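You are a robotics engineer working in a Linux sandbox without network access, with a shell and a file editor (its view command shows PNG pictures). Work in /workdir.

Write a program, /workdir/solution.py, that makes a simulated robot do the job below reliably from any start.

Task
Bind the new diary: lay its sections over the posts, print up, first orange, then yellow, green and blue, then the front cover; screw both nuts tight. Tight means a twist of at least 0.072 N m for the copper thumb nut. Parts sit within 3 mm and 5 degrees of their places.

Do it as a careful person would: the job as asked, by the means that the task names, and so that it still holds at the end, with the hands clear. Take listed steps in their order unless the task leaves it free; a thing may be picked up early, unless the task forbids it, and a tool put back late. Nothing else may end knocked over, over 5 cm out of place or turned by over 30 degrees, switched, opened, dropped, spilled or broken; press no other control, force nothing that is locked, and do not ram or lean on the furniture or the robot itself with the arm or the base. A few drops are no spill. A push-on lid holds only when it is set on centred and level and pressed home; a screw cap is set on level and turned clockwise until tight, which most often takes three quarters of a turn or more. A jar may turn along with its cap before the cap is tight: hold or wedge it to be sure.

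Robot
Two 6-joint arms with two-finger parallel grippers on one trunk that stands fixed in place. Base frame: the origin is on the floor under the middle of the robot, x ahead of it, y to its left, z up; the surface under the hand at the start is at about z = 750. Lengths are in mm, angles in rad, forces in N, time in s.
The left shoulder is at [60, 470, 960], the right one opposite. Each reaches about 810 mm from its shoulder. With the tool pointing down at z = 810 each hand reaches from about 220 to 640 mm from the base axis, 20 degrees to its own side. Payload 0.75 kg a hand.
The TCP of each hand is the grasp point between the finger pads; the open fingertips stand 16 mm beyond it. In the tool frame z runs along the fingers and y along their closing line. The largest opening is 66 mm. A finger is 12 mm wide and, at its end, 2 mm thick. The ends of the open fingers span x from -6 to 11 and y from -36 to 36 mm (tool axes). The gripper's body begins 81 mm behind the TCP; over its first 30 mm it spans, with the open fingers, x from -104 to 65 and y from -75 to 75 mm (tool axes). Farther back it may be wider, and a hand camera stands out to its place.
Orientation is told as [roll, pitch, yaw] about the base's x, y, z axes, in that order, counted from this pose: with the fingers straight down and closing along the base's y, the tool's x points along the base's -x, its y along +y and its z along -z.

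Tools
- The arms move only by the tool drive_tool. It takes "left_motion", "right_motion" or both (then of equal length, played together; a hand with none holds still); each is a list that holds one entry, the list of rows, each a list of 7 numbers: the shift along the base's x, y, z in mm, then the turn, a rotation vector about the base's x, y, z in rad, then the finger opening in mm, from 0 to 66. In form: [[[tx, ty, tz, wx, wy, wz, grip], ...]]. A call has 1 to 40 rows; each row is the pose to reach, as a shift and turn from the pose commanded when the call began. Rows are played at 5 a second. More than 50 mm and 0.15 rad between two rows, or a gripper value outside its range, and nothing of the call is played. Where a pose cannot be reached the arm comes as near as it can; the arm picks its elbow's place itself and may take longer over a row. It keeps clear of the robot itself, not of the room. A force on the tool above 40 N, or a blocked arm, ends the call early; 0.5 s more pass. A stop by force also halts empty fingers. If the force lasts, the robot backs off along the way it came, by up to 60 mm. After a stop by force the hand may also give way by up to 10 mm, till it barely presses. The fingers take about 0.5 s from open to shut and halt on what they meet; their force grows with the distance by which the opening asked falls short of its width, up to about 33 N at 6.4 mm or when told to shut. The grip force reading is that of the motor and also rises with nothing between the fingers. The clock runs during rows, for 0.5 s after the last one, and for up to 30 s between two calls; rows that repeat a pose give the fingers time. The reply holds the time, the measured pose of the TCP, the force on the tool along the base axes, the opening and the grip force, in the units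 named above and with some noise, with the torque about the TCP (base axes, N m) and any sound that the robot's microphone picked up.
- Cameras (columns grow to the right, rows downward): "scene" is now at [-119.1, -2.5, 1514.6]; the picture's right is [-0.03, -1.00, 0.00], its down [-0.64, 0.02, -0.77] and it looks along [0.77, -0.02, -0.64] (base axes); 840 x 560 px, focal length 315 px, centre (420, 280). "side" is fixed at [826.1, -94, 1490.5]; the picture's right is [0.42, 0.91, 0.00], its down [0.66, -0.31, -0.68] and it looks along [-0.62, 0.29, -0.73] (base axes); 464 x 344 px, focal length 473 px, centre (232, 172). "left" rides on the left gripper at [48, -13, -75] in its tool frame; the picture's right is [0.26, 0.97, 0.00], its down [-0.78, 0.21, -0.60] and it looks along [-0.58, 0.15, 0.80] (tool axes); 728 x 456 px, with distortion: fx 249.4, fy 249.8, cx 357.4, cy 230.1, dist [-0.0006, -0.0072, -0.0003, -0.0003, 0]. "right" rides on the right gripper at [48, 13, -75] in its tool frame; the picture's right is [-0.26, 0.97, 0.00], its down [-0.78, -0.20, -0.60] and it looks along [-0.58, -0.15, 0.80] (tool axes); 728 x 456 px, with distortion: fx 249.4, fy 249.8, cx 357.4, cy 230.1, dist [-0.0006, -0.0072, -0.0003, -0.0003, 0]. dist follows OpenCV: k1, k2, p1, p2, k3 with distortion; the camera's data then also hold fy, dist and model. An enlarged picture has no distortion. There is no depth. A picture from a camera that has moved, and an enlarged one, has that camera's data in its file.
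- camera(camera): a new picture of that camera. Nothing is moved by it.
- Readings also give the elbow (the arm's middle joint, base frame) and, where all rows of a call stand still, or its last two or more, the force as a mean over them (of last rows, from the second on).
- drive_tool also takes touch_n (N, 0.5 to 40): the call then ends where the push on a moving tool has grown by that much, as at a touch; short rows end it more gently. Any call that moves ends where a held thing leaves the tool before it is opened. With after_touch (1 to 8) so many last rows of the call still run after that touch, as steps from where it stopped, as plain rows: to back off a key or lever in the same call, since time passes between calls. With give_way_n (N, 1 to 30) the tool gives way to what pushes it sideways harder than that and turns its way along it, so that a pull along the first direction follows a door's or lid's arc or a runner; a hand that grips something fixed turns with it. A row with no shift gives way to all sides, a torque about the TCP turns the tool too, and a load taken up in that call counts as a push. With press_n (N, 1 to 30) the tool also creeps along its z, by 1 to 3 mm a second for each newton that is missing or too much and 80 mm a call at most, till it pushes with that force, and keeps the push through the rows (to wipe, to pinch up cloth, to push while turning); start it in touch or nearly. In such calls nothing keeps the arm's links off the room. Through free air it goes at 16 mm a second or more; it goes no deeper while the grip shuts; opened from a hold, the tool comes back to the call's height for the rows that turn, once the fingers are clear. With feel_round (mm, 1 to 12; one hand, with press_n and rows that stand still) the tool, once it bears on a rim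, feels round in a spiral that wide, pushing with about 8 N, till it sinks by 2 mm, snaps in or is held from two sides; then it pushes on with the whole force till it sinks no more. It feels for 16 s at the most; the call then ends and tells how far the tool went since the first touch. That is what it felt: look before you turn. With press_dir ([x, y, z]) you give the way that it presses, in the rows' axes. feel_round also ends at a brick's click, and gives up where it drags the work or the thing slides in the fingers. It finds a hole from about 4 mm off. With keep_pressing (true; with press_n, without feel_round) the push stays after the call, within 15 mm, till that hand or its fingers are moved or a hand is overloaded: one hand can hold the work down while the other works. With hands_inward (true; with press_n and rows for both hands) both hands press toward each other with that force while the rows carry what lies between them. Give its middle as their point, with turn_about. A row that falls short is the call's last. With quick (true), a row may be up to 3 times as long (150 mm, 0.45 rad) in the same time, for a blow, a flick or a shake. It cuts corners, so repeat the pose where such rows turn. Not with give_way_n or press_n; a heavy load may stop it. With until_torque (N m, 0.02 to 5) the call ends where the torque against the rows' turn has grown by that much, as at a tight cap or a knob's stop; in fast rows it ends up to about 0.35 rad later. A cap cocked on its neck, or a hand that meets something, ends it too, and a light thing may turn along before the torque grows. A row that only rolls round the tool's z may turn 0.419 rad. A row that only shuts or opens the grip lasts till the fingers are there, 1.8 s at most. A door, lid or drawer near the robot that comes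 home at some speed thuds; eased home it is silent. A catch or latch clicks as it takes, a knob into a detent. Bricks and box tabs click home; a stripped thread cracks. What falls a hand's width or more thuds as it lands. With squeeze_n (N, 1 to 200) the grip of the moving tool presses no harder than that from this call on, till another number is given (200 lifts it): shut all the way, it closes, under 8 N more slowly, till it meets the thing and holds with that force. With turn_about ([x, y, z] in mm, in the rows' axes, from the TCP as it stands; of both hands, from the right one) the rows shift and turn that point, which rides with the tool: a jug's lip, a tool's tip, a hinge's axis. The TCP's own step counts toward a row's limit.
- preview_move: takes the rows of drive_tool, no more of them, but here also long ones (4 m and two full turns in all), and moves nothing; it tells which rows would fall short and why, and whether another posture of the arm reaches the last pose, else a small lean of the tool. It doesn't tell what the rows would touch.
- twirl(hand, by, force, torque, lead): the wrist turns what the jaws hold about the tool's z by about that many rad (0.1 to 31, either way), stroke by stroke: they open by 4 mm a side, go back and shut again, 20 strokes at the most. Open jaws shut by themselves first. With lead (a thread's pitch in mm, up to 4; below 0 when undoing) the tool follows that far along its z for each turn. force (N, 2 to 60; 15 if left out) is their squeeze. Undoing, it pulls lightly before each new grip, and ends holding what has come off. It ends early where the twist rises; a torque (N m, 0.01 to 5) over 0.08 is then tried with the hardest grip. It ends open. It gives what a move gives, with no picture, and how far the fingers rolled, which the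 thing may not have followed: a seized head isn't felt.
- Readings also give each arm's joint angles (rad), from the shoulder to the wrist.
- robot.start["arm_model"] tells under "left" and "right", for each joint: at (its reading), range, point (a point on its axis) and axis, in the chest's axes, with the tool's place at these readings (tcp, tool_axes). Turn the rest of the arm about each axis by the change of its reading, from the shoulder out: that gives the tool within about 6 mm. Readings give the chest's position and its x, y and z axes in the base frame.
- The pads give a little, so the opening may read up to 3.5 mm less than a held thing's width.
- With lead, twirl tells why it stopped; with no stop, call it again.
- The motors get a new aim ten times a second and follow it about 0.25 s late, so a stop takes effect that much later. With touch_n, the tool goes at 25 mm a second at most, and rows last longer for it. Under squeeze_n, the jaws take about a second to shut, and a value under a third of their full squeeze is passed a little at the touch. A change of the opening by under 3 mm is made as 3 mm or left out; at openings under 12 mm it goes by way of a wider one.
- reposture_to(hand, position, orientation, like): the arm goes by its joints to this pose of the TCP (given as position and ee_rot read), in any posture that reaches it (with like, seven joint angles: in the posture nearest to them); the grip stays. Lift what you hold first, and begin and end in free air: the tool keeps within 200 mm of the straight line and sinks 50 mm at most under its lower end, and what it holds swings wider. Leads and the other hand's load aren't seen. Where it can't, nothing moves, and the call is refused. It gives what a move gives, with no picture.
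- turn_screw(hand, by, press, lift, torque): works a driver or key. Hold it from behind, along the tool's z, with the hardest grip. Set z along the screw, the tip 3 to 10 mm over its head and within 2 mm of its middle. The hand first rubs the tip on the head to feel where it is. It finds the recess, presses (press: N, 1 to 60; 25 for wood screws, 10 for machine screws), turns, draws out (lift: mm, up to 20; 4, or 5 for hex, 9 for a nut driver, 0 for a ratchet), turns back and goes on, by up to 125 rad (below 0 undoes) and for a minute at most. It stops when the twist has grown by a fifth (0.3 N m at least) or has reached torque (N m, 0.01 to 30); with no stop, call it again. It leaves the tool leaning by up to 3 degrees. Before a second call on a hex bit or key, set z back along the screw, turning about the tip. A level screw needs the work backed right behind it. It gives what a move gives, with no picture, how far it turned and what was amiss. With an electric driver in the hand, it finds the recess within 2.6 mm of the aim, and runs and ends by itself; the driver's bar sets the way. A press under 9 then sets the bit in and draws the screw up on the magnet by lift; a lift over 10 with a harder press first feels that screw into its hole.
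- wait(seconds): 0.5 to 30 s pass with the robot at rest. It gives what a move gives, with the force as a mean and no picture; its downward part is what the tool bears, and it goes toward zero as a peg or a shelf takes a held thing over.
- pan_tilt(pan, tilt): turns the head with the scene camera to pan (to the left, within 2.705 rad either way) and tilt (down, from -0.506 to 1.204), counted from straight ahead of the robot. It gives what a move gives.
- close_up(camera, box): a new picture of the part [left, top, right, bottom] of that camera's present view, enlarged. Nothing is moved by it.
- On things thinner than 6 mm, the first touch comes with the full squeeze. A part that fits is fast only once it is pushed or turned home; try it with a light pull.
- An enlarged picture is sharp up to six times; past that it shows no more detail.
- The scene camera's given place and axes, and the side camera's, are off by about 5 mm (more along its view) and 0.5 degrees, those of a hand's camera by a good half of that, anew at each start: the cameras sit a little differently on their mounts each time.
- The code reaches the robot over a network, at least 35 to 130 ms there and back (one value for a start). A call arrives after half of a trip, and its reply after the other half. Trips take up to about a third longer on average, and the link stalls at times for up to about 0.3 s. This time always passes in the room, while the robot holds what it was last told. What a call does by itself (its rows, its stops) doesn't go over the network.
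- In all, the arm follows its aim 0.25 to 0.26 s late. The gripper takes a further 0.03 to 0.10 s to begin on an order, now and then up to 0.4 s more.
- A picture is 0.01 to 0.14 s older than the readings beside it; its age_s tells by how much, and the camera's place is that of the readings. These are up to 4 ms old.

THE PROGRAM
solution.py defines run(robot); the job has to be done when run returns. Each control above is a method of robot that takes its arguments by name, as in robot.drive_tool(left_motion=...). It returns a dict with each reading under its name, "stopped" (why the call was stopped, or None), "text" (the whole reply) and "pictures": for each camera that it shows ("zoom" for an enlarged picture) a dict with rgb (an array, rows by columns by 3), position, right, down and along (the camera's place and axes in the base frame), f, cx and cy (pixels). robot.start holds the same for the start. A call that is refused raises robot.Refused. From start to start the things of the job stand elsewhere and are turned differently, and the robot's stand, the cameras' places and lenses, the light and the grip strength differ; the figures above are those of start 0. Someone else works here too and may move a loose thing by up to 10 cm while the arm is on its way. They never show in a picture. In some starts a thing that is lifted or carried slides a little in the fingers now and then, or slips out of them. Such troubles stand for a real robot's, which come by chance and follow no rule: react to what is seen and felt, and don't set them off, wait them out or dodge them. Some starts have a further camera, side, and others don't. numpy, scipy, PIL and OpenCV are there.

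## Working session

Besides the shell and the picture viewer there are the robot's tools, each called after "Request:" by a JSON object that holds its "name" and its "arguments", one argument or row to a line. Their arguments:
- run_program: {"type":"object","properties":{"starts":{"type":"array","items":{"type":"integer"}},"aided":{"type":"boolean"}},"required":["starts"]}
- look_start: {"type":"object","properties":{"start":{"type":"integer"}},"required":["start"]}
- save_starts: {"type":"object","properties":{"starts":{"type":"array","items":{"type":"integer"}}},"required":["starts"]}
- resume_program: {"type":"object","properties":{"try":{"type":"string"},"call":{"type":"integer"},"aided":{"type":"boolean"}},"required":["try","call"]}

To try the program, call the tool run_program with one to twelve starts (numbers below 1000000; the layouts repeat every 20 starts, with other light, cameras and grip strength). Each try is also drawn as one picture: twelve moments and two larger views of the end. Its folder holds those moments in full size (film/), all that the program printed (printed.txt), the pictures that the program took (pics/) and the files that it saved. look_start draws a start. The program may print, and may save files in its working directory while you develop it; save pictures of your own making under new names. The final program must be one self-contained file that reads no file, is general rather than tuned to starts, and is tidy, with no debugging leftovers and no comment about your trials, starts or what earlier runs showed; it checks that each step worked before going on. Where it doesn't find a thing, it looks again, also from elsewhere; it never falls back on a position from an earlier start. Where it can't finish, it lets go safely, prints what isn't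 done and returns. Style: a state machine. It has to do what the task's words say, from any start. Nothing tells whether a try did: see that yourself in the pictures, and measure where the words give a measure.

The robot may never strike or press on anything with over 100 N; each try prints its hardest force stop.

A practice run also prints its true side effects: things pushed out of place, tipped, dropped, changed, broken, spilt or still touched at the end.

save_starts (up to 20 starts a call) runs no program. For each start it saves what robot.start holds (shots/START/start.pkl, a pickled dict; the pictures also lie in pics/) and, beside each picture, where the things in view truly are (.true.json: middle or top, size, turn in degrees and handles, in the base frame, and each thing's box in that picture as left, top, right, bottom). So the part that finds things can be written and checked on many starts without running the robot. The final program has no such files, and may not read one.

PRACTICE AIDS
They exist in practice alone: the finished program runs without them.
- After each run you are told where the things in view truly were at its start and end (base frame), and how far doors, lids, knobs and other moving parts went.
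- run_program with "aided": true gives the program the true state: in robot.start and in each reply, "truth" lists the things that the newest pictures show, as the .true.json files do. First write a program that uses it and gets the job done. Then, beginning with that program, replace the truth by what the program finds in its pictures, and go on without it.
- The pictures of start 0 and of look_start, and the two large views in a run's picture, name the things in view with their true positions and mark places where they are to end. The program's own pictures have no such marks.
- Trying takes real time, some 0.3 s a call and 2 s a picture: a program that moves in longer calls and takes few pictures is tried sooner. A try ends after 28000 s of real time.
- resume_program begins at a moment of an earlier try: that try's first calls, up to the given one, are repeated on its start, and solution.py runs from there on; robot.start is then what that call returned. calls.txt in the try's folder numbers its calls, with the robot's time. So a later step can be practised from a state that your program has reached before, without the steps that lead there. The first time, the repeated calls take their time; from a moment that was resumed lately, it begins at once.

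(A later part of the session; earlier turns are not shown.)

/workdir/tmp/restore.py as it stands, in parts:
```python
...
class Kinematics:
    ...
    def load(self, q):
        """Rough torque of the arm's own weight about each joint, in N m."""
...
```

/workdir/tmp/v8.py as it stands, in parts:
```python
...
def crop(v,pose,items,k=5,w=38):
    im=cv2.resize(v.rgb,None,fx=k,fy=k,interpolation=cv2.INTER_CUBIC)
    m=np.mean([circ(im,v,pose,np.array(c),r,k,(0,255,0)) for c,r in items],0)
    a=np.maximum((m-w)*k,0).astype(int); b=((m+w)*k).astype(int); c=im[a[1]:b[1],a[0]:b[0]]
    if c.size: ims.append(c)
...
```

Request:
{"name": "run_program", "arguments": {
  "starts": [1055,1056,1057,1058,1060,1061,1062,1063,1064,1072,1079,1094],
  "aided": false
}}

```text
start 1055: the program ran to its end; ended at 1696 s after 862 calls; force stops 0; side effects: none; picture: runs/093_start1055/film.png
truly, at the start (base frame, mm): orange diary section middle [416.0, 132.0, 810.0], turned -92.0 degrees; yellow diary section middle [419.0, 246.0, 810.0], turned -92.0 degrees; green diary section middle [415.0, 94.0, 810.0], turned -92.0 degrees; blue diary section middle [418.0, 208.0, 810.0], turned -92.0 degrees; front cover middle [417.0, 170.0, 812.0], turned 88.0 degrees; copper thumb nut middle [319.0, 28.0, 755.0], turned -155.0 degrees; copper thumb nut middle [312.0, 109.0, 755.0], turned -62.0 degrees; back cover middle [405.0, -97.0, 816.0], turned -90.0 degrees; binding cradle middle [405.0, -96.0, 776.0], turned -90.0 degrees; letter sorter middle [417.0, 170.0, 770.0], turned -92.0 degrees; january card middle [574.0, -155.0, 750.0], turned -98.0 degrees; red travel brush middle [377.0, 448.0, 811.0], turned -90.0 degrees; swatch card middle [582.0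, -25.0, 750.0], turned -79.0 degrees; blue travel brush middle [433.0, 448.0, 811.0], turned -90.0 degrees; ink pad lid middle [584.0, 200.0, 765.0], turned to -0.0 degrees (shut 0.0, open 175.0); ink pad middle [585.0, 200.0, 756.0], turned -90.0 degrees
truly, at the end (base frame, mm): orange diary section middle [398.0, -100.0, 805.0], turned -90.0 degrees; yellow diary section middle [398.0, -101.0, 810.0], turned -90.0 degrees; green diary section middle [399.0, -101.0, 815.0], turned -90.0 degrees; blue diary section middle [398.0, -101.0, 820.0], turned -90.0 degrees; front cover middle [400.0, -102.0, 824.0], turned -90.0 degrees; copper thumb nut middle [439.0, -61.0, 831.0], turned 88.0 degrees; copper thumb nut middle [359.0, -60.0, 831.0], turned 124.0 degrees; red travel brush middle [377.0, 448.0, 811.0], turned -90.0 degrees; blue travel brush middle [433.0, 448.0, 811.0], turned -90.0 degrees; brush holder middle [405.0, 448.0, 753.0], turned -90.0 degrees; mixing dish middle [385.0, 553.0, 748.0], turned -90.0 degrees; water pot lid middle [520.0, 438.0, 745.0], turned -90.0 degrees; steel water pot middle [520.0, 513.0, 757.0], turned -90.0 degrees; letter sorter middle [415.0, 172.0, 770.0], turned -93.0 degrees; pencil middle [555.0, -370.0, 754.0], turned -87.0 degrees; back cover middle [399.0, -103.0, 816.0], turned -91.0 degrees
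truly, parts that move: ink pad lid turns from 0 (shut) to 175 (open) degrees: -0 at the start, -0 to -0 on the way, -0 at the end; paint tin lid turns from 0 (shut) to 115 (open) degrees: -0 at the start, -0 to -0 on the way, -0 at the end
The diary is bound; the nuts bear 0.15 and 0.13 N m.

start 1056: the program ran to its end; ended at 1781 s after 861 calls; force stops 0; side effects: none; picture: runs/093_start1056/film.png
truly, at the start (base frame, mm): orange diary section middle [475.0, 74.0, 810.0], turned -84.0 degrees; yellow diary section middle [462.0, 188.0, 810.0], turned -84.0 degrees; green diary section middle [479.0, 37.0, 810.0], turned -84.0 degrees; blue diary section middle [466.0, 150.0, 810.0], turned -84.0 degrees; front cover middle [470.0, 112.0, 812.0], turned 96.0 degrees; copper thumb nut middle [364.0, 131.0, 755.0], turned -9.0 degrees; copper thumb nut middle [501.0, -46.0, 755.0], turned -24.0 degrees; back cover middle [455.0, -147.0, 816.0], turned -90.0 degrees; binding cradle middle [455.0, -146.0, 776.0], turned -90.0 degrees; letter sorter middle [470.0, 112.0, 770.0], turned -84.0 degrees; red travel brush middle [427.0, 398.0, 811.0], turned -90.0 degrees; blue travel brush middle [483.0, 398.0, 811.0], turned -90.0 degrees; ink pad lid middle [634.0, 150.0, 765.0], turned to -0.0 degrees (shut 0.0, open 175.0); brush holder middle [455.0, 398.0, 753.0], turned -90.0 degrees; ink pad middle [635.0, 150.0, 756.0], turned -90.0 degrees; january card middle [624.0, -205.0, 750.0], turned -98.0 degrees
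truly, at the end (base frame, mm): orange diary section middle [450.0, -154.0, 805.0], turned -92.0 degrees; yellow diary section middle [450.0, -154.0, 810.0], turned -92.0 degrees; green diary section middle [450.0, -154.0, 815.0], turned -92.0 degrees; blue diary section middle [450.0, -154.0, 820.0], turned -92.0 degrees; front cover middle [449.0, -156.0, 824.0], turned -91.0 degrees; copper thumb nut middle [411.0, -112.0, 831.0], turned 145.0 degrees; copper thumb nut middle [491.0, -114.0, 831.0], turned -142.0 degrees; red travel brush middle [427.0, 398.0, 811.0], turned -90.0 degrees; blue travel brush middle [483.0, 398.0, 811.0], turned -90.0 degrees; mixing dish middle [435.0, 503.0, 748.0], turned -90.0 degrees; brush holder middle [455.0, 398.0, 753.0], turned -90.0 degrees; back cover middle [450.0, -156.0, 816.0], turned -92.0 degrees; steel water pot middle [570.0, 463.0, 757.0], turned -90.0 degrees; water pot lid middle [570.0, 388.0, 745.0], turned -90.0 degrees; binding cradle middle [450.0, -155.0, 776.0], turned -91.0 degrees; pencil middle [605.0, -420.0, 754.0], turned -87.0 degrees
truly, parts that move: ink pad lid turns from 0 (shut) to 175 (open) degrees: -0 at the start, -0 to -0 on the way, -0 at the end; paint tin lid turns from 0 (shut) to 115 (open) degrees: -0 at the start, -0 to -0 on the way, -0 at the end; heat tool switch slides from 0 (shut) to 10 (open) mm: 0 at the start, 0 to 0 on the way, 0 at the end
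PICK_NUT: the nut is not where it was expected
The diary is bound; the nuts bear 0.18 and 0.16 N m.

start 1057: the program ran to its end; ended at 1692 s after 828 calls; force stops 0; side effects: none; picture: runs/093_start1057/film.png
truly, at the start (base frame, mm): orange diary section middle [381.0, 30.0, 810.0], turned -110.0 degrees; yellow diary section middle [419.0, 137.0, 810.0], turned -110.0 degrees; green diary section middle [368.0, -6.0, 810.0], turned -110.0 degrees; blue diary section middle [407.0, 101.0, 810.0], turned -110.0 degrees; front cover middle [394.0, 66.0, 812.0], turned 70.0 degrees; copper thumb nut middle [495.0, -93.0, 755.0], turned 19.0 degrees; copper thumb nut middle [547.0, 12.0, 755.0], turned -107.0 degrees; back cover middle [405.0, -197.0, 816.0], turned -90.0 degrees; letter sorter middle [394.0, 66.0, 770.0], turned -110.0 degrees; binding cradle middle [405.0, -196.0, 776.0], turned -90.0 degrees; red travel brush middle [377.0, 348.0, 811.0], turned -90.0 degrees; blue travel brush middle [433.0, 348.0, 811.0], turned -90.0 degrees; brush holder middle [405.0, 348.0, 753.0], turned -90.0 degrees; ink pad lid middle [584.0, 100.0, 765.0], turned to -0.0 degrees (shut 0.0, open 175.0); ink pad middle [585.0, 100.0, 756.0], turned -90.0 degrees; water pot lid middle [520.0, 338.0, 745.0], turned -90.0 degrees
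truly, at the end (base frame, mm): orange diary section middle [405.0, -198.0, 805.0], turned -91.0 degrees; yellow diary section middle [405.0, -198.0, 810.0], turned -91.0 degrees; green diary section middle [405.0, -198.0, 815.0], turned -91.0 degrees; blue diary section middle [405.0, -198.0, 820.0], turned -90.0 degrees; front cover middle [405.0, -199.0, 824.0], turned -91.0 degrees; copper thumb nut middle [445.0, -157.0, 831.0], turned -87.0 degrees; copper thumb nut middle [365.0, -156.0, 831.0], turned 35.0 degrees; red travel brush middle [377.0, 348.0, 811.0], turned -90.0 degrees; blue travel brush middle [433.0, 348.0, 811.0], turned -90.0 degrees; mixing dish middle [385.0, 453.0, 748.0], turned -90.0 degrees; brush holder middle [405.0, 348.0, 753.0], turned -90.0 degrees; back cover middle [404.0, -199.0, 816.0], turned -91.0 degrees; steel water pot middle [520.0, 413.0, 757.0], turned -90.0 degrees; binding cradle middle [405.0, -198.0, 776.0], turned -91.0 degrees; water pot lid middle [520.0, 338.0, 745.0], turned -90.0 degrees; pencil middle [555.0, -470.0, 754.0], turned -87.0 degrees
truly, parts that move: ink pad lid turns from 0 (shut) to 175 (open) degrees: -0 at the start, -0 to -0 on the way, -0 at the end; paint tin lid turns from 0 (shut) to 115 (open) degrees: -0 at the start, -0 to -0 on the way, -0 at the end
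The diary is bound; the nuts bear 0.16 and 0.12 N m.

start 1058: the program ran to its end; ended at 1551 s after 773 calls; force stops 0; side effects: none; picture: runs/093_start1058/film.png
truly, at the start (base frame, mm): orange diary section middle [384.0, 78.0, 810.0], turned -82.0 degrees; yellow diary section middle [368.0, 191.0, 810.0], turned -82.0 degrees; green diary section middle [390.0, 41.0, 810.0], turned -82.0 degrees; blue diary section middle [374.0, 153.0, 810.0], turned -82.0 degrees; front cover middle [379.0, 116.0, 812.0], turned 98.0 degrees; copper thumb nut middle [333.0, -32.0, 755.0], turned -79.0 degrees; copper thumb nut middle [427.0, -31.0, 755.0], turned 4.0 degrees; back cover middle [355.0, -147.0, 816.0], turned -90.0 degrees; binding cradle middle [355.0, -146.0, 776.0], turned -90.0 degrees; letter sorter middle [379.0, 116.0, 770.0], turned -82.0 degrees; swatch card middle [532.0, -75.0, 750.0], turned -79.0 degrees; january card middle [524.0, -205.0, 750.0], turned -98.0 degrees; red travel brush middle [327.0, 398.0, 811.0], turned -90.0 degrees; blue travel brush middle [383.0, 398.0, 811.0], turned -90.0 degrees; rubber stamp middle [560.0, 40.0, 781.0], turned -59.0 degrees; ink pad lid middle [534.0, 150.0, 765.0], turned to -0.0 degrees (shut 0.0, open 175.0)
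truly, at the end (base frame, mm): orange diary section middle [356.0, -148.0, 805.0], turned -90.0 degrees; yellow diary section middle [356.0, -147.0, 810.0], turned -90.0 degrees; green diary section middle [356.0, -147.0, 815.0], turned -89.0 degrees; blue diary section middle [356.0, -147.0, 820.0], turned -90.0 degrees; front cover middle [355.0, -150.0, 824.0], turned -90.0 degrees; copper thumb nut middle [395.0, -107.0, 831.0], turned -179.0 degrees; copper thumb nut middle [315.0, -107.0, 831.0], turned -140.0 degrees; red travel brush middle [327.0, 398.0, 811.0], turned -90.0 degrees; blue travel brush middle [383.0, 398.0, 811.0], turned -90.0 degrees; brush holder middle [355.0, 398.0, 753.0], turned -90.0 degrees; mixing dish middle [335.0, 503.0, 748.0], turned -90.0 degrees; steel water pot middle [470.0, 463.0, 757.0], turned -90.0 degrees; water pot lid middle [470.0, 388.0, 745.0], turned -90.0 degrees; pencil middle [505.0, -420.0, 754.0], turned -87.0 degrees; back cover middle [355.0, -150.0, 816.0], turned -90.0 degrees; steel water pot middle [545.0, 463.0, 757.0], turned -90.0 degrees
truly, parts that move: ink pad lid turns from 0 (shut) to 175 (open) degrees: -0 at the start, -0 to -0 on the way, -0 at the end; paint tin lid turns from 0 (shut) to 115 (open) degrees: -0 at the start, -0 to -0 on the way, -0 at the end
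The diary is bound; the nuts bear 0.27 and 0.12 N m.

start 1060: the program ran to its end; ended at 2241 s after 1065 calls; force stops 0; side effects: none; picture: runs/093_start1060/film.png
truly, at the start (base frame, mm): orange diary section middle [389.0, 193.0, 810.0], turned -93.0 degrees; yellow diary section middle [394.0, 307.0, 810.0], turned -93.0 degrees; green diary section middle [387.0, 155.0, 810.0], turned -93.0 degrees; blue diary section middle [392.0, 269.0, 810.0], turned -93.0 degrees; front cover middle [390.0, 231.0, 812.0], turned 87.0 degrees; copper thumb nut middle [494.0, 171.0, 755.0], turned -21.0 degrees; copper thumb nut middle [372.0, 65.0, 755.0], turned -143.0 degrees; back cover middle [405.0, -47.0, 816.0], turned -90.0 degrees; binding cradle middle [405.0, -46.0, 776.0], turned -90.0 degrees; letter sorter middle [390.0, 231.0, 770.0], turned -93.0 degrees; january card middle [574.0, -105.0, 750.0], turned -98.0 degrees; swatch card middle [582.0, 25.0, 750.0], turned -79.0 degrees; red travel brush middle [377.0, 498.0, 811.0], turned -90.0 degrees; blue travel brush middle [433.0, 498.0, 811.0], turned -90.0 degrees; rubber stamp middle [610.0, 140.0, 781.0], turned -59.0 degrees; ink pad lid middle [584.0, 250.0, 765.0], turned to -0.0 degrees (shut 0.0, open 175.0)
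truly, at the end (base frame, mm): orange diary section middle [402.0, -53.0, 805.0], turned -91.0 degrees; yellow diary section middle [402.0, -53.0, 810.0], turned -91.0 degrees; green diary section middle [402.0, -53.0, 815.0], turned -91.0 degrees; blue diary section middle [401.0, -53.0, 820.0], turned -91.0 degrees; front cover middle [401.0, -55.0, 824.0], turned -91.0 degrees; copper thumb nut middle [362.0, -11.0, 831.0], turned -55.0 degrees; copper thumb nut middle [442.0, -13.0, 831.0], turned 53.0 degrees; red travel brush middle [377.0, 498.0, 811.0], turned -90.0 degrees; blue travel brush middle [433.0, 498.0, 811.0], turned -90.0 degrees; brush holder middle [405.0, 498.0, 753.0], turned -90.0 degrees; mixing dish middle [385.0, 603.0, 748.0], turned -90.0 degrees; letter sorter middle [390.0, 231.0, 770.0], turned -93.0 degrees; water pot lid middle [520.0, 488.0, 745.0], turned -90.0 degrees; steel water pot middle [520.0, 563.0, 757.0], turned -90.0 degrees; pencil middle [555.0, -320.0, 754.0], turned -87.0 degrees; water pot lid middle [595.0, 488.0, 745.0], turned -90.0 degrees
truly, parts that move: ink pad lid turns from 0 (shut) to 175 (open) degrees: -0 at the start, -0 to -0 on the way, -0 at the end; paint tin lid turns from 0 (shut) to 115 (open) degrees: -0 at the start, -0 to -0 on the way, -0 at the end
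FETCH: the left arm was stopped: stopped in row 5 (left hand): the held thing left the tool; the commanded pose is now the measured one
FETCH: the sorter with the remaining parts was not found
PICK_NUT: the nut is not where it was expected
SET_NUT: the nut has slid in the fingers
The diary is bound; the nuts bear 0.16 and 0.12 N m.

start 1061: the program ran to its end; ended at 1559 s after 760 calls; force stops 0; side effects: none; picture: runs/093_start1061/film.png
truly, at the start (base frame, mm): orange diary section middle [455.0, -28.0, 810.0], turned -90.0 degrees; yellow diary section middle [455.0, 86.0, 810.0], turned -90.0 degrees; green diary section middle [455.0, -66.0, 810.0], turned -90.0 degrees; blue diary section middle [455.0, 48.0, 810.0], turned -90.0 degrees; front cover middle [455.0, 10.0, 812.0], turned 90.0 degrees; copper thumb nut middle [524.0, -146.0, 755.0], turned -35.0 degrees; copper thumb nut middle [470.0, -110.0, 755.0], turned 60.0 degrees; red travel brush middle [427.0, 298.0, 811.0], turned -90.0 degrees; letter sorter middle [455.0, 10.0, 770.0], turned -90.0 degrees; blue travel brush middle [483.0, 298.0, 811.0], turned -90.0 degrees; back cover middle [455.0, -247.0, 816.0], turned -90.0 degrees; brush holder middle [455.0, 298.0, 753.0], turned -90.0 degrees; binding cradle middle [455.0, -246.0, 776.0], turned -90.0 degrees; ink pad lid middle [634.0, 50.0, 765.0], turned to -0.0 degrees (shut 0.0, open 175.0); water pot lid middle [570.0, 288.0, 745.0], turned -90.0 degrees; ink pad middle [635.0, 50.0, 756.0], turned -90.0 degrees
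truly, at the end (base frame, mm): orange diary section middle [455.0, -246.0, 805.0], turned -90.0 degrees; yellow diary section middle [455.0, -247.0, 810.0], turned -90.0 degrees; green diary section middle [455.0, -246.0, 815.0], turned -90.0 degrees; blue diary section middle [455.0, -247.0, 820.0], turned -90.0 degrees; front cover middle [454.0, -249.0, 824.0], turned -90.0 degrees; copper thumb nut middle [415.0, -206.0, 831.0], turned -161.0 degrees; copper thumb nut middle [495.0, -206.0, 831.0], turned 116.0 degrees; red travel brush middle [427.0, 298.0, 811.0], turned -90.0 degrees; mixing dish middle [435.0, 403.0, 748.0], turned -90.0 degrees; blue travel brush middle [483.0, 298.0, 811.0], turned -90.0 degrees; back cover middle [455.0, -248.0, 816.0], turned -90.0 degrees; brush holder middle [455.0, 298.0, 753.0], turned -90.0 degrees; binding cradle middle [455.0, -248.0, 776.0], turned -89.0 degrees; steel water pot middle [570.0, 363.0, 757.0], turned -90.0 degrees; pencil middle [605.0, -520.0, 754.0], turned -87.0 degrees; water pot lid middle [570.0, 288.0, 745.0], turned -90.0 degrees
truly, parts that move: ink pad lid turns from 0 (shut) to 175 (open) degrees: -0 at the start, -0 to -0 on the way, -0 at the end; paint tin lid turns from 0 (shut) to 115 (open) degrees: -0 at the start, -0 to -0 on the way, -0 at the end
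The diary is bound; the nuts bear 0.14 and 0.13 N m.

start 1062: the program ran to its end; ended at 1718 s after 877 calls; force stops 0; side effects: none; picture: runs/093_start1062/film.png
truly, at the start (base frame, mm): orange diary section middle [391.0, 43.0, 810.0], turned -88.0 degrees; yellow diary section middle [388.0, 157.0, 810.0], turned -88.0 degrees; green diary section middle [392.0, 5.0, 810.0], turned -88.0 degrees; blue diary section middle [389.0, 119.0, 810.0], turned -88.0 degrees; front cover middle [390.0, 81.0, 812.0], turned 92.0 degrees; copper thumb nut middle [371.0, -92.0, 755.0], turned 29.0 degrees; copper thumb nut middle [328.0, -67.0, 755.0], turned -160.0 degrees; back cover middle [405.0, -197.0, 816.0], turned -90.0 degrees; letter sorter middle [390.0, 81.0, 770.0], turned -88.0 degrees; binding cradle middle [405.0, -196.0, 776.0], turned -90.0 degrees; red travel brush middle [377.0, 348.0, 811.0], turned -90.0 degrees; blue travel brush middle [433.0, 348.0, 811.0], turned -90.0 degrees; brush holder middle [405.0, 348.0, 753.0], turned -90.0 degrees; ink pad lid middle [584.0, 100.0, 765.0], turned to -0.0 degrees (shut 0.0, open 175.0); ink pad middle [585.0, 100.0, 756.0], turned -90.0 degrees; january card middle [574.0, -255.0, 750.0], turned -98.0 degrees
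truly, at the end (base frame, mm): orange diary section middle [402.0, -200.0, 805.0], turned -91.0 degrees; yellow diary section middle [401.0, -200.0, 810.0], turned -91.0 degrees; green diary section middle [402.0, -200.0, 815.0], turned -90.0 degrees; blue diary section middle [401.0, -200.0, 820.0], turned -91.0 degrees; front cover middle [402.0, -202.0, 824.0], turned -91.0 degrees; copper thumb nut middle [362.0, -159.0, 831.0], turned -81.0 degrees; copper thumb nut middle [442.0, -160.0, 831.0], turned 16.0 degrees; red travel brush middle [377.0, 348.0, 811.0], turned -90.0 degrees; blue travel brush middle [433.0, 348.0, 811.0], turned -90.0 degrees; mixing dish middle [385.0, 453.0, 748.0], turned -90.0 degrees; brush holder middle [405.0, 348.0, 753.0], turned -90.0 degrees; back cover middle [402.0, -202.0, 816.0], turned -91.0 degrees; steel water pot middle [520.0, 413.0, 757.0], turned -90.0 degrees; binding cradle middle [402.0, -201.0, 776.0], turned -91.0 degrees; water pot lid middle [520.0, 338.0, 745.0], turned -90.0 degrees; pencil middle [555.0, -470.0, 754.0], turned -87.0 degrees
truly, parts that move: ink pad lid turns from 0 (shut) to 175 (open) degrees: -0 at the start, -0 to -0 on the way, -0 at the end; paint tin lid turns from 0 (shut) to 115 (open) degrees: -0 at the start, -0 to -0 on the way, -0 at the end
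PICK_NUT: the right arm was stopped: stopped in row 9 (right hand): the held thing left the tool; the commanded pose is now the measured one
The diary is bound; the nuts bear 0.11 and 0.17 N m.

start 1063: the program ran to its end; ended at 2026 s after 1044 calls; force stops 0; side effects: none; picture: runs/093_start1063/film.png
truly, at the start (base frame, mm): orange diary section middle [376.0, 189.0, 810.0], turned -85.0 degrees; yellow diary section middle [365.0, 303.0, 810.0], turned -85.0 degrees; green diary section middle [380.0, 151.0, 810.0], turned -85.0 degrees; blue diary section middle [369.0, 265.0, 810.0], turned -85.0 degrees; front cover middle [373.0, 227.0, 812.0], turned 95.0 degrees; copper thumb nut middle [549.0, 117.0, 755.0], turned -122.0 degrees; copper thumb nut middle [490.0, 55.0, 755.0], turned 142.0 degrees; back cover middle [405.0, -47.0, 816.0], turned -90.0 degrees; binding cradle middle [405.0, -46.0, 776.0], turned -90.0 degrees; letter sorter middle [373.0, 227.0, 770.0], turned -85.0 degrees; january card middle [574.0, -105.0, 750.0], turned -98.0 degrees; swatch card middle [582.0, 25.0, 750.0], turned -79.0 degrees; red travel brush middle [377.0, 498.0, 811.0], turned -90.0 degrees; blue travel brush middle [433.0, 498.0, 811.0], turned -90.0 degrees; pencil middle [555.0, -320.0, 754.0], turned -87.0 degrees; rubber stamp middle [610.0, 140.0, 781.0], turned -59.0 degrees
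truly, at the end (base frame, mm): orange diary section middle [392.0, -54.0, 805.0], turned -88.0 degrees; yellow diary section middle [392.0, -54.0, 810.0], turned -88.0 degrees; green diary section middle [392.0, -54.0, 815.0], turned -88.0 degrees; blue diary section middle [392.0, -54.0, 820.0], turned -88.0 degrees; front cover middle [391.0, -56.0, 824.0], turned -88.0 degrees; copper thumb nut middle [351.0, -15.0, 831.0], turned -162.0 degrees; copper thumb nut middle [431.0, -12.0, 831.0], turned 49.0 degrees; red travel brush middle [377.0, 498.0, 811.0], turned -90.0 degrees; blue travel brush middle [433.0, 498.0, 811.0], turned -90.0 degrees; brush holder middle [405.0, 498.0, 753.0], turned -90.0 degrees; mixing dish middle [385.0, 603.0, 748.0], turned -90.0 degrees; letter sorter middle [372.0, 227.0, 770.0], turned -85.0 degrees; water pot lid middle [520.0, 488.0, 745.0], turned -90.0 degrees; steel water pot middle [520.0, 563.0, 757.0], turned -90.0 degrees; pencil middle [555.0, -320.0, 754.0], turned -87.0 degrees; water pot lid middle [595.0, 488.0, 745.0], turned -90.0 degrees
truly, parts that move: ink pad lid turns from 0 (shut) to 175 (open) degrees: -0 at the start, -0 to -0 on the way, -0 at the end; paint tin lid turns from 0 (shut) to 115 (open) degrees: -0 at the start, -0 to -0 on the way, -0 at the end
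SET_NUT: the right arm was stopped: stopped in row 8 (right hand): the held thing left the tool; the commanded pose is now the measured one
PICK_NUT: the right arm was stopped: stopped in row 8 (right hand): the held thing left the tool; the commanded pose is now the measured one
The diary is bound; the nuts bear 0.17 and 0.12 N m.

start 1064: the program ran to its end; ended at 1777 s after 911 calls; force stops 0; side effects: none; picture: runs/093_start1064/film.png
truly, at the start (base frame, mm): orange diary section middle [386.0, 109.0, 810.0], turned -87.0 degrees; yellow diary section middle [379.0, 223.0, 810.0], turned -87.0 degrees; green diary section middle [388.0, 71.0, 810.0], turned -87.0 degrees; blue diary section middle [381.0, 185.0, 810.0], turned -87.0 degrees; front cover middle [383.0, 147.0, 812.0], turned 93.0 degrees; copper thumb nut middle [423.0, 17.0, 755.0], turned 22.0 degrees; copper thumb nut middle [474.0, 23.0, 755.0], turned -98.0 degrees; back cover middle [405.0, -97.0, 816.0], turned -90.0 degrees; binding cradle middle [405.0, -96.0, 776.0], turned -90.0 degrees; letter sorter middle [383.0, 147.0, 770.0], turned -87.0 degrees; january card middle [574.0, -155.0, 750.0], turned -98.0 degrees; swatch card middle [582.0, -25.0, 750.0], turned -79.0 degrees; red travel brush middle [377.0, 448.0, 811.0], turned -90.0 degrees; blue travel brush middle [433.0, 448.0, 811.0], turned -90.0 degrees; ink pad lid middle [584.0, 200.0, 765.0], turned to -0.0 degrees (shut 0.0, open 175.0); rubber stamp middle [610.0, 90.0, 781.0], turned -59.0 degrees
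truly, at the end (base frame, mm): orange diary section middle [405.0, -97.0, 805.0], turned -88.0 degrees; yellow diary section middle [404.0, -97.0, 810.0], turned -88.0 degrees; green diary section middle [404.0, -97.0, 815.0], turned -88.0 degrees; blue diary section middle [404.0, -97.0, 820.0], turned -88.0 degrees; front cover middle [404.0, -100.0, 824.0], turned -88.0 degrees; copper thumb nut middle [442.0, -56.0, 831.0], turned -83.0 degrees; copper thumb nut middle [362.0, -59.0, 831.0], turned 118.0 degrees; red travel brush middle [377.0, 448.0, 811.0], turned -90.0 degrees; blue travel brush middle [433.0, 448.0, 811.0], turned -90.0 degrees; brush holder middle [405.0, 448.0, 753.0], turned -90.0 degrees; mixing dish middle [385.0, 553.0, 748.0], turned -90.0 degrees; water pot lid middle [520.0, 438.0, 745.0], turned -90.0 degrees; steel water pot middle [520.0, 513.0, 757.0], turned -90.0 degrees; pencil middle [555.0, -370.0, 754.0], turned -87.0 degrees; letter sorter middle [383.0, 147.0, 770.0], turned -87.0 degrees; back cover middle [404.0, -100.0, 816.0], turned -88.0 degrees
truly, parts that move: ink pad lid turns from 0 (shut) to 175 (open) degrees: -0 at the start, -0 to -0 on the way, -0 at the end; paint tin lid turns from 0 (shut) to 115 (open) degrees: -0 at the start, -0 to -0 on the way, -0 at the end
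The diary is bound; the nuts bear 0.14 and 0.17 N m.

start 1072: the program ran to its end; ended at 1590 s after 795 calls; force stops 0; side effects: none; picture: runs/093_start1072/film.png
truly, at the start (base frame, mm): orange diary section middle [374.0, 134.0, 810.0], turned -98.0 degrees; yellow diary section middle [391.0, 247.0, 810.0], turned -98.0 degrees; green diary section middle [369.0, 97.0, 810.0], turned -98.0 degrees; blue diary section middle [385.0, 209.0, 810.0], turned -98.0 degrees; front cover middle [380.0, 172.0, 812.0], turned 82.0 degrees; copper thumb nut middle [248.0, 35.0, 755.0], turned 158.0 degrees; copper thumb nut middle [377.0, 11.0, 755.0], turned -179.0 degrees; back cover middle [355.0, -97.0, 816.0], turned -90.0 degrees; binding cradle middle [355.0, -96.0, 776.0], turned -90.0 degrees; letter sorter middle [380.0, 172.0, 770.0], turned -98.0 degrees; swatch card middle [532.0, -25.0, 750.0], turned -79.0 degrees; january card middle [524.0, -155.0, 750.0], turned -98.0 degrees; ink pad lid middle [534.0, 200.0, 765.0], turned to -0.0 degrees (shut 0.0, open 175.0); ink pad middle [535.0, 200.0, 756.0], turned -90.0 degrees; red travel brush middle [327.0, 448.0, 811.0], turned -90.0 degrees; rubber stamp middle [560.0, 90.0, 781.0], turned -59.0 degrees
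truly, at the end (base frame, mm): orange diary section middle [356.0, -96.0, 805.0], turned -90.0 degrees; yellow diary section middle [356.0, -96.0, 810.0], turned -90.0 degrees; green diary section middle [356.0, -96.0, 815.0], turned -89.0 degrees; blue diary section middle [356.0, -97.0, 820.0], turned -89.0 degrees; front cover middle [356.0, -99.0, 824.0], turned -90.0 degrees; copper thumb nut middle [395.0, -56.0, 831.0], turned 168.0 degrees; copper thumb nut middle [315.0, -56.0, 831.0], turned 107.0 degrees; red travel brush middle [327.0, 448.0, 811.0], turned -90.0 degrees; blue travel brush middle [383.0, 448.0, 811.0], turned -90.0 degrees; brush holder middle [355.0, 448.0, 753.0], turned -90.0 degrees; mixing dish middle [335.0, 553.0, 748.0], turned -90.0 degrees; water pot lid middle [470.0, 438.0, 745.0], turned -90.0 degrees; steel water pot middle [470.0, 513.0, 757.0], turned -90.0 degrees; pencil middle [505.0, -370.0, 754.0], turned -87.0 degrees; letter sorter middle [380.0, 172.0, 770.0], turned -98.0 degrees; water pot lid middle [545.0, 438.0, 745.0], turned -90.0 degrees
truly, parts that move: ink pad lid turns from 0 (shut) to 175 (open) degrees: -0 at the start, -0 to -0 on the way, -0 at the end; paint tin lid turns from 0 (shut) to 115 (open) degrees: -0 at the start, -0 to -0 on the way, -0 at the end
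The diary is bound; the nuts bear 0.18 and 0.14 N m.

start 1079: the program ran to its end; ended at 1784 s after 878 calls; force stops 0; side effects: none; picture: runs/093_start1079/film.png
truly, at the start (base frame, mm): orange diary section middle [346.0, 17.0, 810.0], turned -85.0 degrees; yellow diary section middle [337.0, 130.0, 810.0], turned -85.0 degrees; green diary section middle [349.0, -21.0, 810.0], turned -85.0 degrees; blue diary section middle [340.0, 92.0, 810.0], turned -85.0 degrees; front cover middle [343.0, 54.0, 812.0], turned 95.0 degrees; copper thumb nut middle [283.0, 183.0, 755.0], turned -25.0 degrees; copper thumb nut middle [396.0, 178.0, 755.0], turned -180.0 degrees; back cover middle [355.0, -147.0, 816.0], turned -90.0 degrees; binding cradle middle [355.0, -146.0, 776.0], turned -90.0 degrees; letter sorter middle [343.0, 54.0, 770.0], turned -85.0 degrees; red travel brush middle [327.0, 398.0, 811.0], turned -90.0 degrees; blue travel brush middle [383.0, 398.0, 811.0], turned -90.0 degrees; ink pad lid middle [534.0, 150.0, 765.0], turned to -0.0 degrees (shut 0.0, open 175.0); ink pad middle [535.0, 150.0, 756.0], turned -90.0 degrees; brush holder middle [355.0, 398.0, 753.0], turned -90.0 degrees; rubber stamp middle [560.0, 40.0, 781.0], turned -59.0 degrees
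truly, at the end (base frame, mm): orange diary section middle [352.0, -153.0, 805.0], turned -92.0 degrees; yellow diary section middle [352.0, -153.0, 810.0], turned -92.0 degrees; green diary section middle [353.0, -153.0, 815.0], turned -91.0 degrees; blue diary section middle [353.0, -153.0, 820.0], turned -91.0 degrees; front cover middle [352.0, -155.0, 824.0], turned -92.0 degrees; copper thumb nut middle [394.0, -113.0, 831.0], turned -149.0 degrees; copper thumb nut middle [314.0, -111.0, 831.0], turned -119.0 degrees; red travel brush middle [327.0, 398.0, 811.0], turned -90.0 degrees; blue travel brush middle [383.0, 398.0, 811.0], turned -90.0 degrees; brush holder middle [355.0, 398.0, 753.0], turned -90.0 degrees; mixing dish middle [335.0, 503.0, 748.0], turned -90.0 degrees; steel water pot middle [470.0, 463.0, 757.0], turned -90.0 degrees; water pot lid middle [470.0, 388.0, 745.0], turned -90.0 degrees; pencil middle [505.0, -420.0, 754.0], turned -87.0 degrees; back cover middle [353.0, -155.0, 816.0], turned -91.0 degrees; steel water pot middle [545.0, 463.0, 757.0], turned -90.0 degrees
truly, parts that move: ink pad lid turns from 0 (shut) to 175 (open) degrees: -0 at the start, -0 to -0 on the way, -0 at the end; paint tin lid turns from 0 (shut) to 115 (open) degrees: -0 at the start, -0 to -0 on the way, -0 at the end
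PICK_NUT: the nut is not where it was expected
The diary is bound; the nuts bear 0.12 and 0.14 N m.

start 1094: the program ran to its end; ended at 1711 s after 828 calls; force stops 0; side effects: none; picture: runs/093_start1094/film.png
truly, at the start (base frame, mm): orange diary section middle [376.0, 166.0, 810.0], turned -95.0 degrees; yellow diary section middle [387.0, 280.0, 810.0], turned -95.0 degrees; green diary section middle [372.0, 129.0, 810.0], turned -95.0 degrees; blue diary section middle [383.0, 242.0, 810.0], turned -95.0 degrees; front cover middle [379.0, 204.0, 812.0], turned 85.0 degrees; copper thumb nut middle [253.0, 156.0, 755.0], turned -149.0 degrees; copper thumb nut middle [311.0, 56.0, 755.0], turned -111.0 degrees; back cover middle [355.0, -47.0, 816.0], turned -90.0 degrees; binding cradle middle [355.0, -46.0, 776.0], turned -90.0 degrees; swatch card middle [532.0, 25.0, 750.0], turned -79.0 degrees; january card middle [524.0, -105.0, 750.0], turned -98.0 degrees; letter sorter middle [379.0, 204.0, 770.0], turned -95.0 degrees; rubber stamp middle [560.0, 140.0, 781.0], turned -59.0 degrees; red travel brush middle [327.0, 498.0, 811.0], turned -90.0 degrees; blue travel brush middle [383.0, 498.0, 811.0], turned -90.0 degrees; ink pad lid middle [534.0, 250.0, 765.0], turned to -0.0 degrees (shut 0.0, open 175.0)
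truly, at the end (base frame, mm): orange diary section middle [347.0, -68.0, 805.0], turned -92.0 degrees; yellow diary section middle [347.0, -68.0, 810.0], turned -92.0 degrees; green diary section middle [347.0, -68.0, 815.0], turned -92.0 degrees; blue diary section middle [347.0, -68.0, 820.0], turned -92.0 degrees; front cover middle [347.0, -70.0, 824.0], turned -92.0 degrees; copper thumb nut middle [308.0, -26.0, 831.0], turned -110.0 degrees; copper thumb nut middle [388.0, -29.0, 831.0], turned 156.0 degrees; red travel brush middle [327.0, 498.0, 811.0], turned -90.0 degrees; blue travel brush middle [383.0, 498.0, 811.0], turned -90.0 degrees; brush holder middle [355.0, 498.0, 753.0], turned -90.0 degrees; mixing dish middle [335.0, 603.0, 748.0], turned -90.0 degrees; water pot lid middle [470.0, 488.0, 745.0], turned -90.0 degrees; steel water pot middle [470.0, 563.0, 757.0], turned -90.0 degrees; letter sorter middle [379.0, 205.0, 770.0], turned -96.0 degrees; pencil middle [505.0, -320.0, 754.0], turned -87.0 degrees; water pot lid middle [545.0, 488.0, 745.0], turned -90.0 degrees
truly, parts that move: ink pad lid turns from 0 (shut) to 175 (open) degrees: -0 at the start, -0 to -0 on the way, -0 at the end; paint tin lid turns from 0 (shut) to 115 (open) degrees: -0 at the start, -0 to -0 on the way, -0 at the end
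The diary is bound; the nuts bear 0.15 and 0.16 N m.
```

```bash
cd /workdir; ls runs/093_start1055 runs/093_start1055/film; cmp solution.py tmp/keep/final_v17.py && echo same; python3 -c "
from PIL import Image
print(Image.open('runs/093_start1055/film.png').size)
import glob
for f in sorted(glob.glob('runs/093_start1055/film/*.png')): print(f, Image.open(f).size)
"
```

```text
runs/093_start1055:
calls.txt
film
film.png
pics
printed.txt
solution.py

runs/093_start1055/film:
00_0s.png
01_58s.png
02_100s.png
03_183s.png
04_261s.png
05_413s.png
06_580s.png
07_837s.png
08_981s.png
09_1210s.png
10_1422s.png
11_1696s.png
same
(1280, 1000)
runs/093_start1055/film/00_0s.png (640, 400)
runs/093_start1055/film/01_58s.png (640, 400)
runs/093_start1055/film/02_100s.png (640, 400)
runs/093_start1055/film/03_183s.png (640, 400)
runs/093_start1055/film/04_261s.png (640, 400)
runs/093_start1055/film/05_413s.png (640, 400)
runs/093_start1055/film/06_580s.png (640, 400)
runs/093_start1055/film/07_837s.png (640, 400)
runs/093_start1055/film/08_981s.png (640, 400)
runs/093_start1055/film/09_1210s.png (640, 400)
runs/093_start1055/film/10_1422s.png (640, 400)
runs/093_start1055/film/11_1696s.png (640, 400)
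```

View /workdir/runs/093_start1094/film.png

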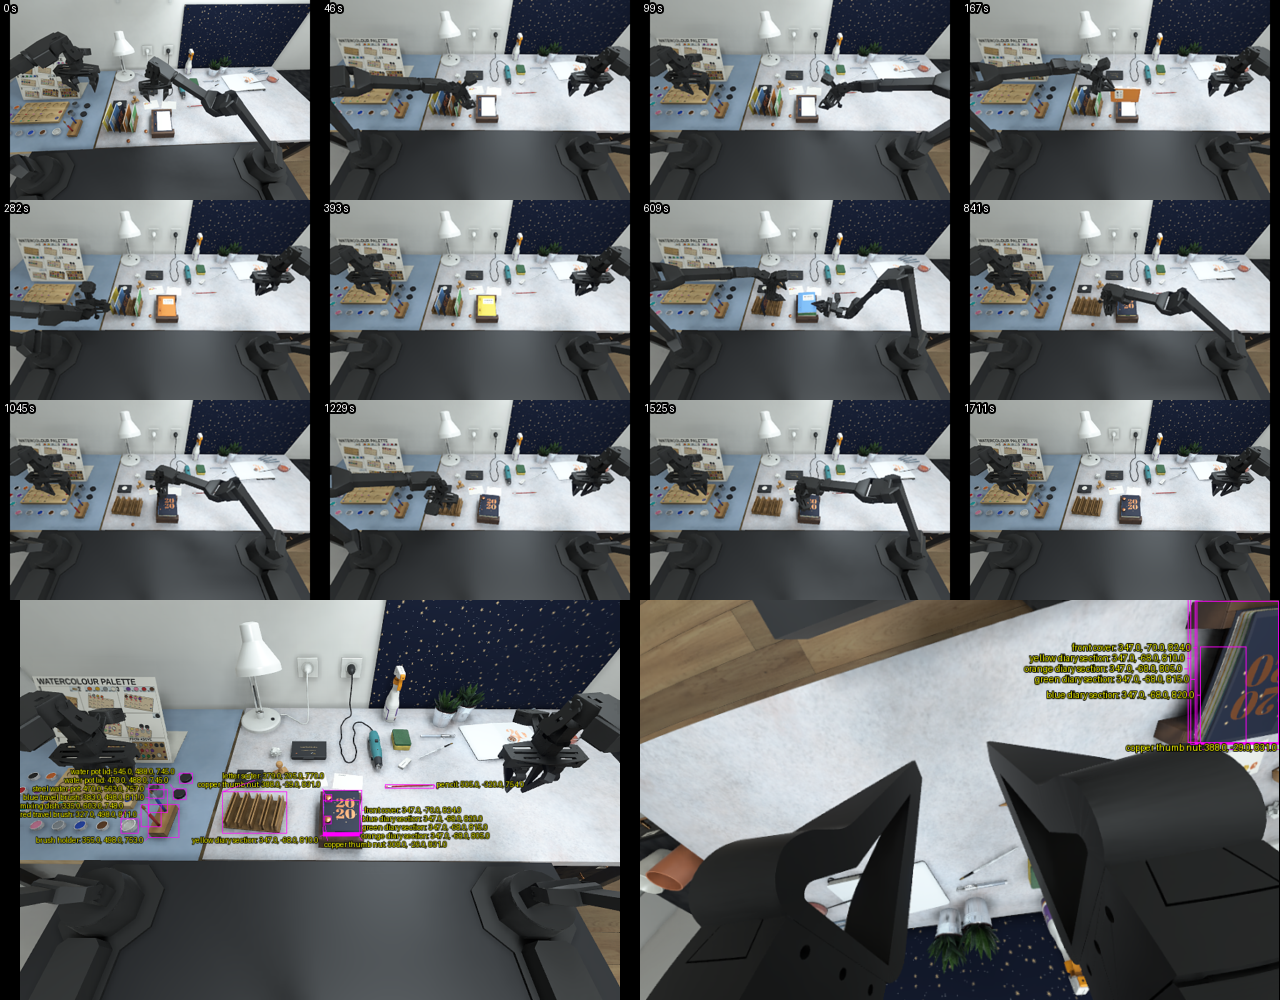

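```bash
cd /workdir; cat > tmp/ends.py <<'E'
from PIL import Image, ImageDraw
import glob
runs=sorted(glob.glob('runs/093_*'))
W,H=420,300
m=Image.new('RGB',(4*W,3*H))
for i,r in enumerate(runs):
    f=sorted(glob.glob(r+'/film/*.png'))[-1]
    im=Image.open(f).convert('RGB').crop((215,135,439,295)).resize((W,H),Image.LANCZOS)
    ImageDraw.Draw(im).text((4,4),r[-4:],fill=(255,0,0))
    m.paste(im,(i%4*W,i//4*H))
m.save('tmp/ends.png')
E
python3 tmp/ends.py; for s in 1060 1062 1063; do echo == $s; cat runs/093_start$s/printed.txt | cut -c1-160; grep -n -i -E 'left the tool|thud' runs/093_start$s/calls.txt | cut -c1-200; done; head -5 runs/093_start1060/calls.txt | cut -c1-200; ls runs/093_start1060/pics | wc -l; ls runs/093_start1060/pics | tail -4
```

```text
== 1060
FETCH: the left arm was stopped: stopped in row 5 (left hand): the held thing left the tool; the commanded pose is now the measured one
FETCH: the sorter with the remaining parts was not found
PICK_NUT: the nut is not where it was expected
SET_NUT: the nut has slid in the fingers
The diary is bound; the nuts bear 0.16 and 0.12 N m.
== 1062
PICK_NUT: the right arm was stopped: stopped in row 9 (right hand): the held thing left the tool; the commanded pose is now the measured one
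The diary is bound; the nuts bear 0.11 and 0.17 N m.
== 1063
SET_NUT: the right arm was stopped: stopped in row 8 (right hand): the held thing left the tool; the commanded pose is now the measured one
PICK_NUT: the right arm was stopped: stopped in row 8 (right hand): the held thing left the tool; the commanded pose is now the measured one
The diary is bound; the nuts bear 0.17 and 0.12 N m.
1 0.8 s reposture_to
2 5.7 s drive_tool
3 6.5 s reposture_to
4 9.6 s drive_tool
5 10.7 s pan_tilt
358
974_zoom.json
974_zoom.png
995_zoom.json
995_zoom.png
```

View /workdir/tmp/ends.png

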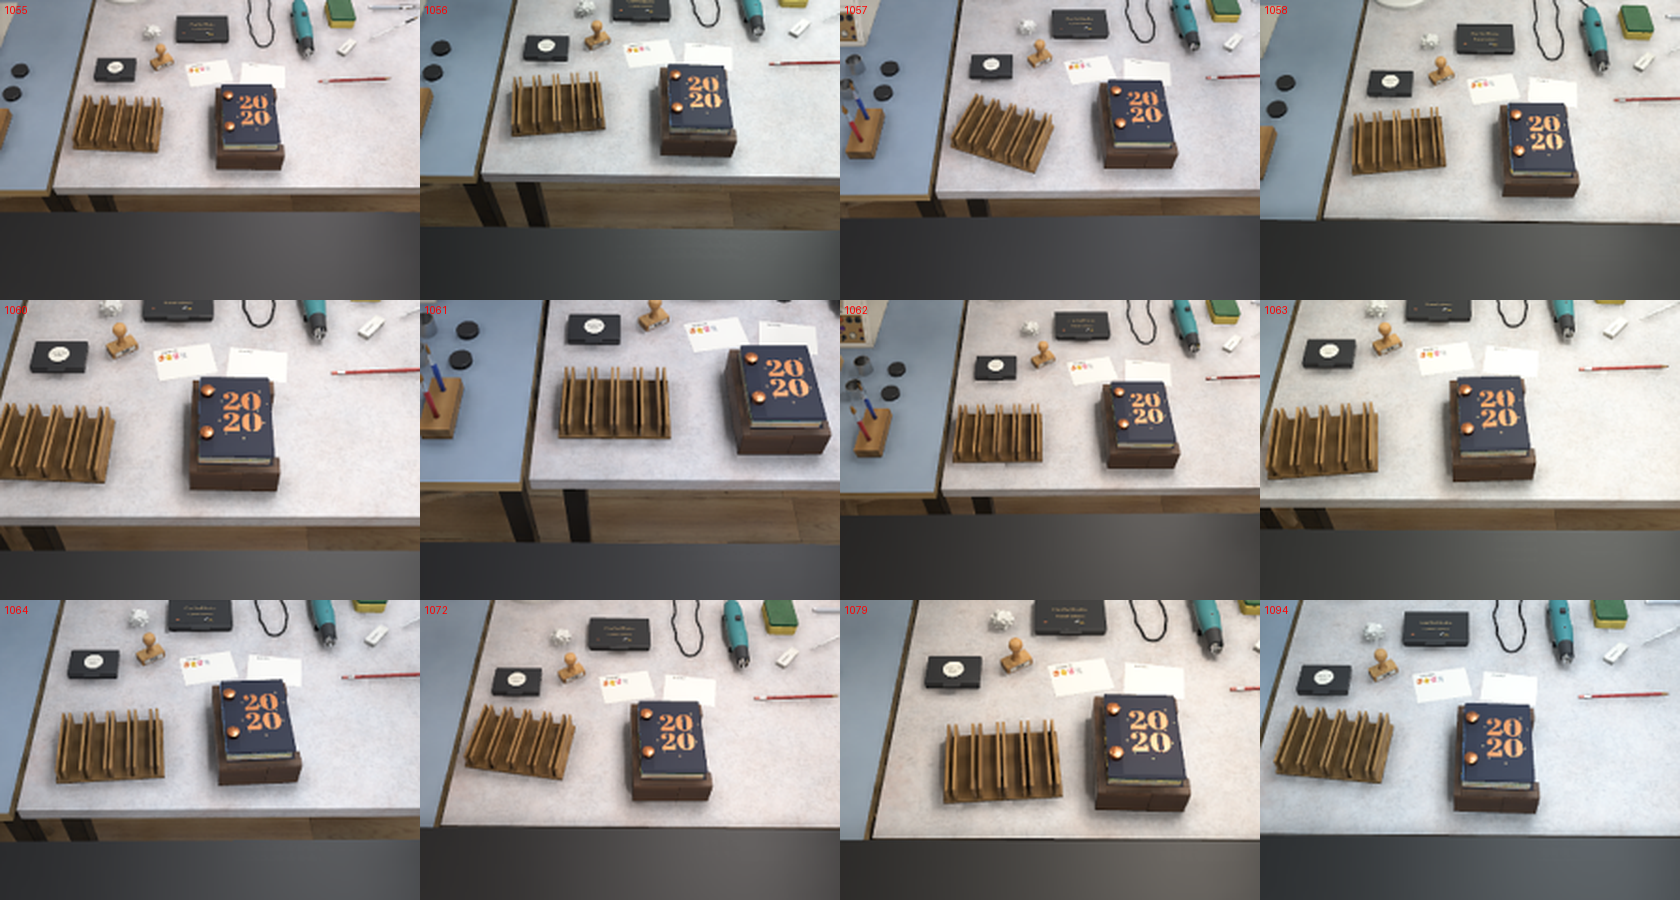

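```bash
cd /workdir; cat runs/093_start1060/pics/995_zoom.json | head -c 700; echo; cat > tmp/layers.py <<'E'
from PIL import Image, ImageDraw
import glob, json, numpy as np, colorsys
P={1055:(402,-99),1056:(453,-150),1057:(405,-197),1058:(355,-147),1060:(404,-49),1061:(455,-247),1062:(404,-199),1063:(400,-50),1064:(405,-97),1072:(355,-97),1079:(354,-150),1094:(352,-55)}
S=130
m=Image.new('RGB',(12*S,6*S))
for i,(s,(x,y)) in enumerate(P.items()):
    out=[]
    for j in sorted(glob.glob(f'runs/093_start{s}/pics/*_zoom.json'),key=lambda f:int(f.split('/')[-1].split('_')[0])):
        c=json.load(open(j)); p=np.array(c['position'])
        if p[2]<1400: continue
        im=Image.open(j[:-5]+'.png')
        def pr(q):
            d=np.array(q)-p; z=d@c['along']; return np.array([c['cx']+c['f']*(d@c['right'])/z,c['cy']+c['f']*(d@c['down'])/z])
        if im.size[0]/c['f']<0.75: continue
        a=np.array([pr([x+u,y+v,815]) for u in(-95,95) for v in(-85,85)])
        b=[*a.min(0),*a.max(0)]
        if b[0]<0 or b[1]<0 or b[2]>im.size[0] or b[3]>im.size[1]: continue
        out.append((j.split('/')[-1].split('_')[0],im.convert('RGB').crop([int(v) for v in b]).resize((S,S),Image.LANCZOS)))
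    keep=[];last=None
    for n,t in out:
        col=np.median(np.array(t)[50:90,40:90].reshape(-1,3),0)
        if last is None or np.abs(col-last).max()>35: keep.append((n,t))
        last=col
    print(s,len(out),[n for n,_ in keep])
    for k,(n,t) in enumerate(keep[:6]):
        ImageDraw.Draw(t).text((2,2),f'{s} {n}',fill=(255,0,0)); m.paste(t,(i*S,k*S))
m.save('tmp/layers.png')
E
python3 tmp/layers.py
```

```text
{"position": [393.1, -47.5, 919.7], "right": [-0.0539, -0.9967, 0.0611], "down": [-0.7855, 0.0801, 0.6138], "along": [-0.6166, -0.0149, -0.7871], "f": 1019.6, "cx": 334.7, "cy": 380.1, "age_s": 0.049}
1055 11 ['011', '154', '224', '300', '354', '436']
1056 14 ['011', '126', '197', '250', '319', '391']
1057 11 ['011', '130', '190', '248', '317', '390']
1058 11 ['010', '140', '215', '285', '354', '430']
1060 22 ['011', '137', '215', '290', '415', '491']
1061 11 ['011', '121', '192', '261', '317', '394']
1062 14 ['010', '144', '220', '285', '361', '442']
1063 21 ['010', '136', '203', '265', '335', '418']
1064 11 ['010', '146', '211', '275', '345', '412']
1072 11 ['011', '136', '203', '274', '349', '431']
1079 14 ['010', '135', '196', '260', '327', '406']
1094 11 ['010', '135', '198', '276', '342', '413']
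```

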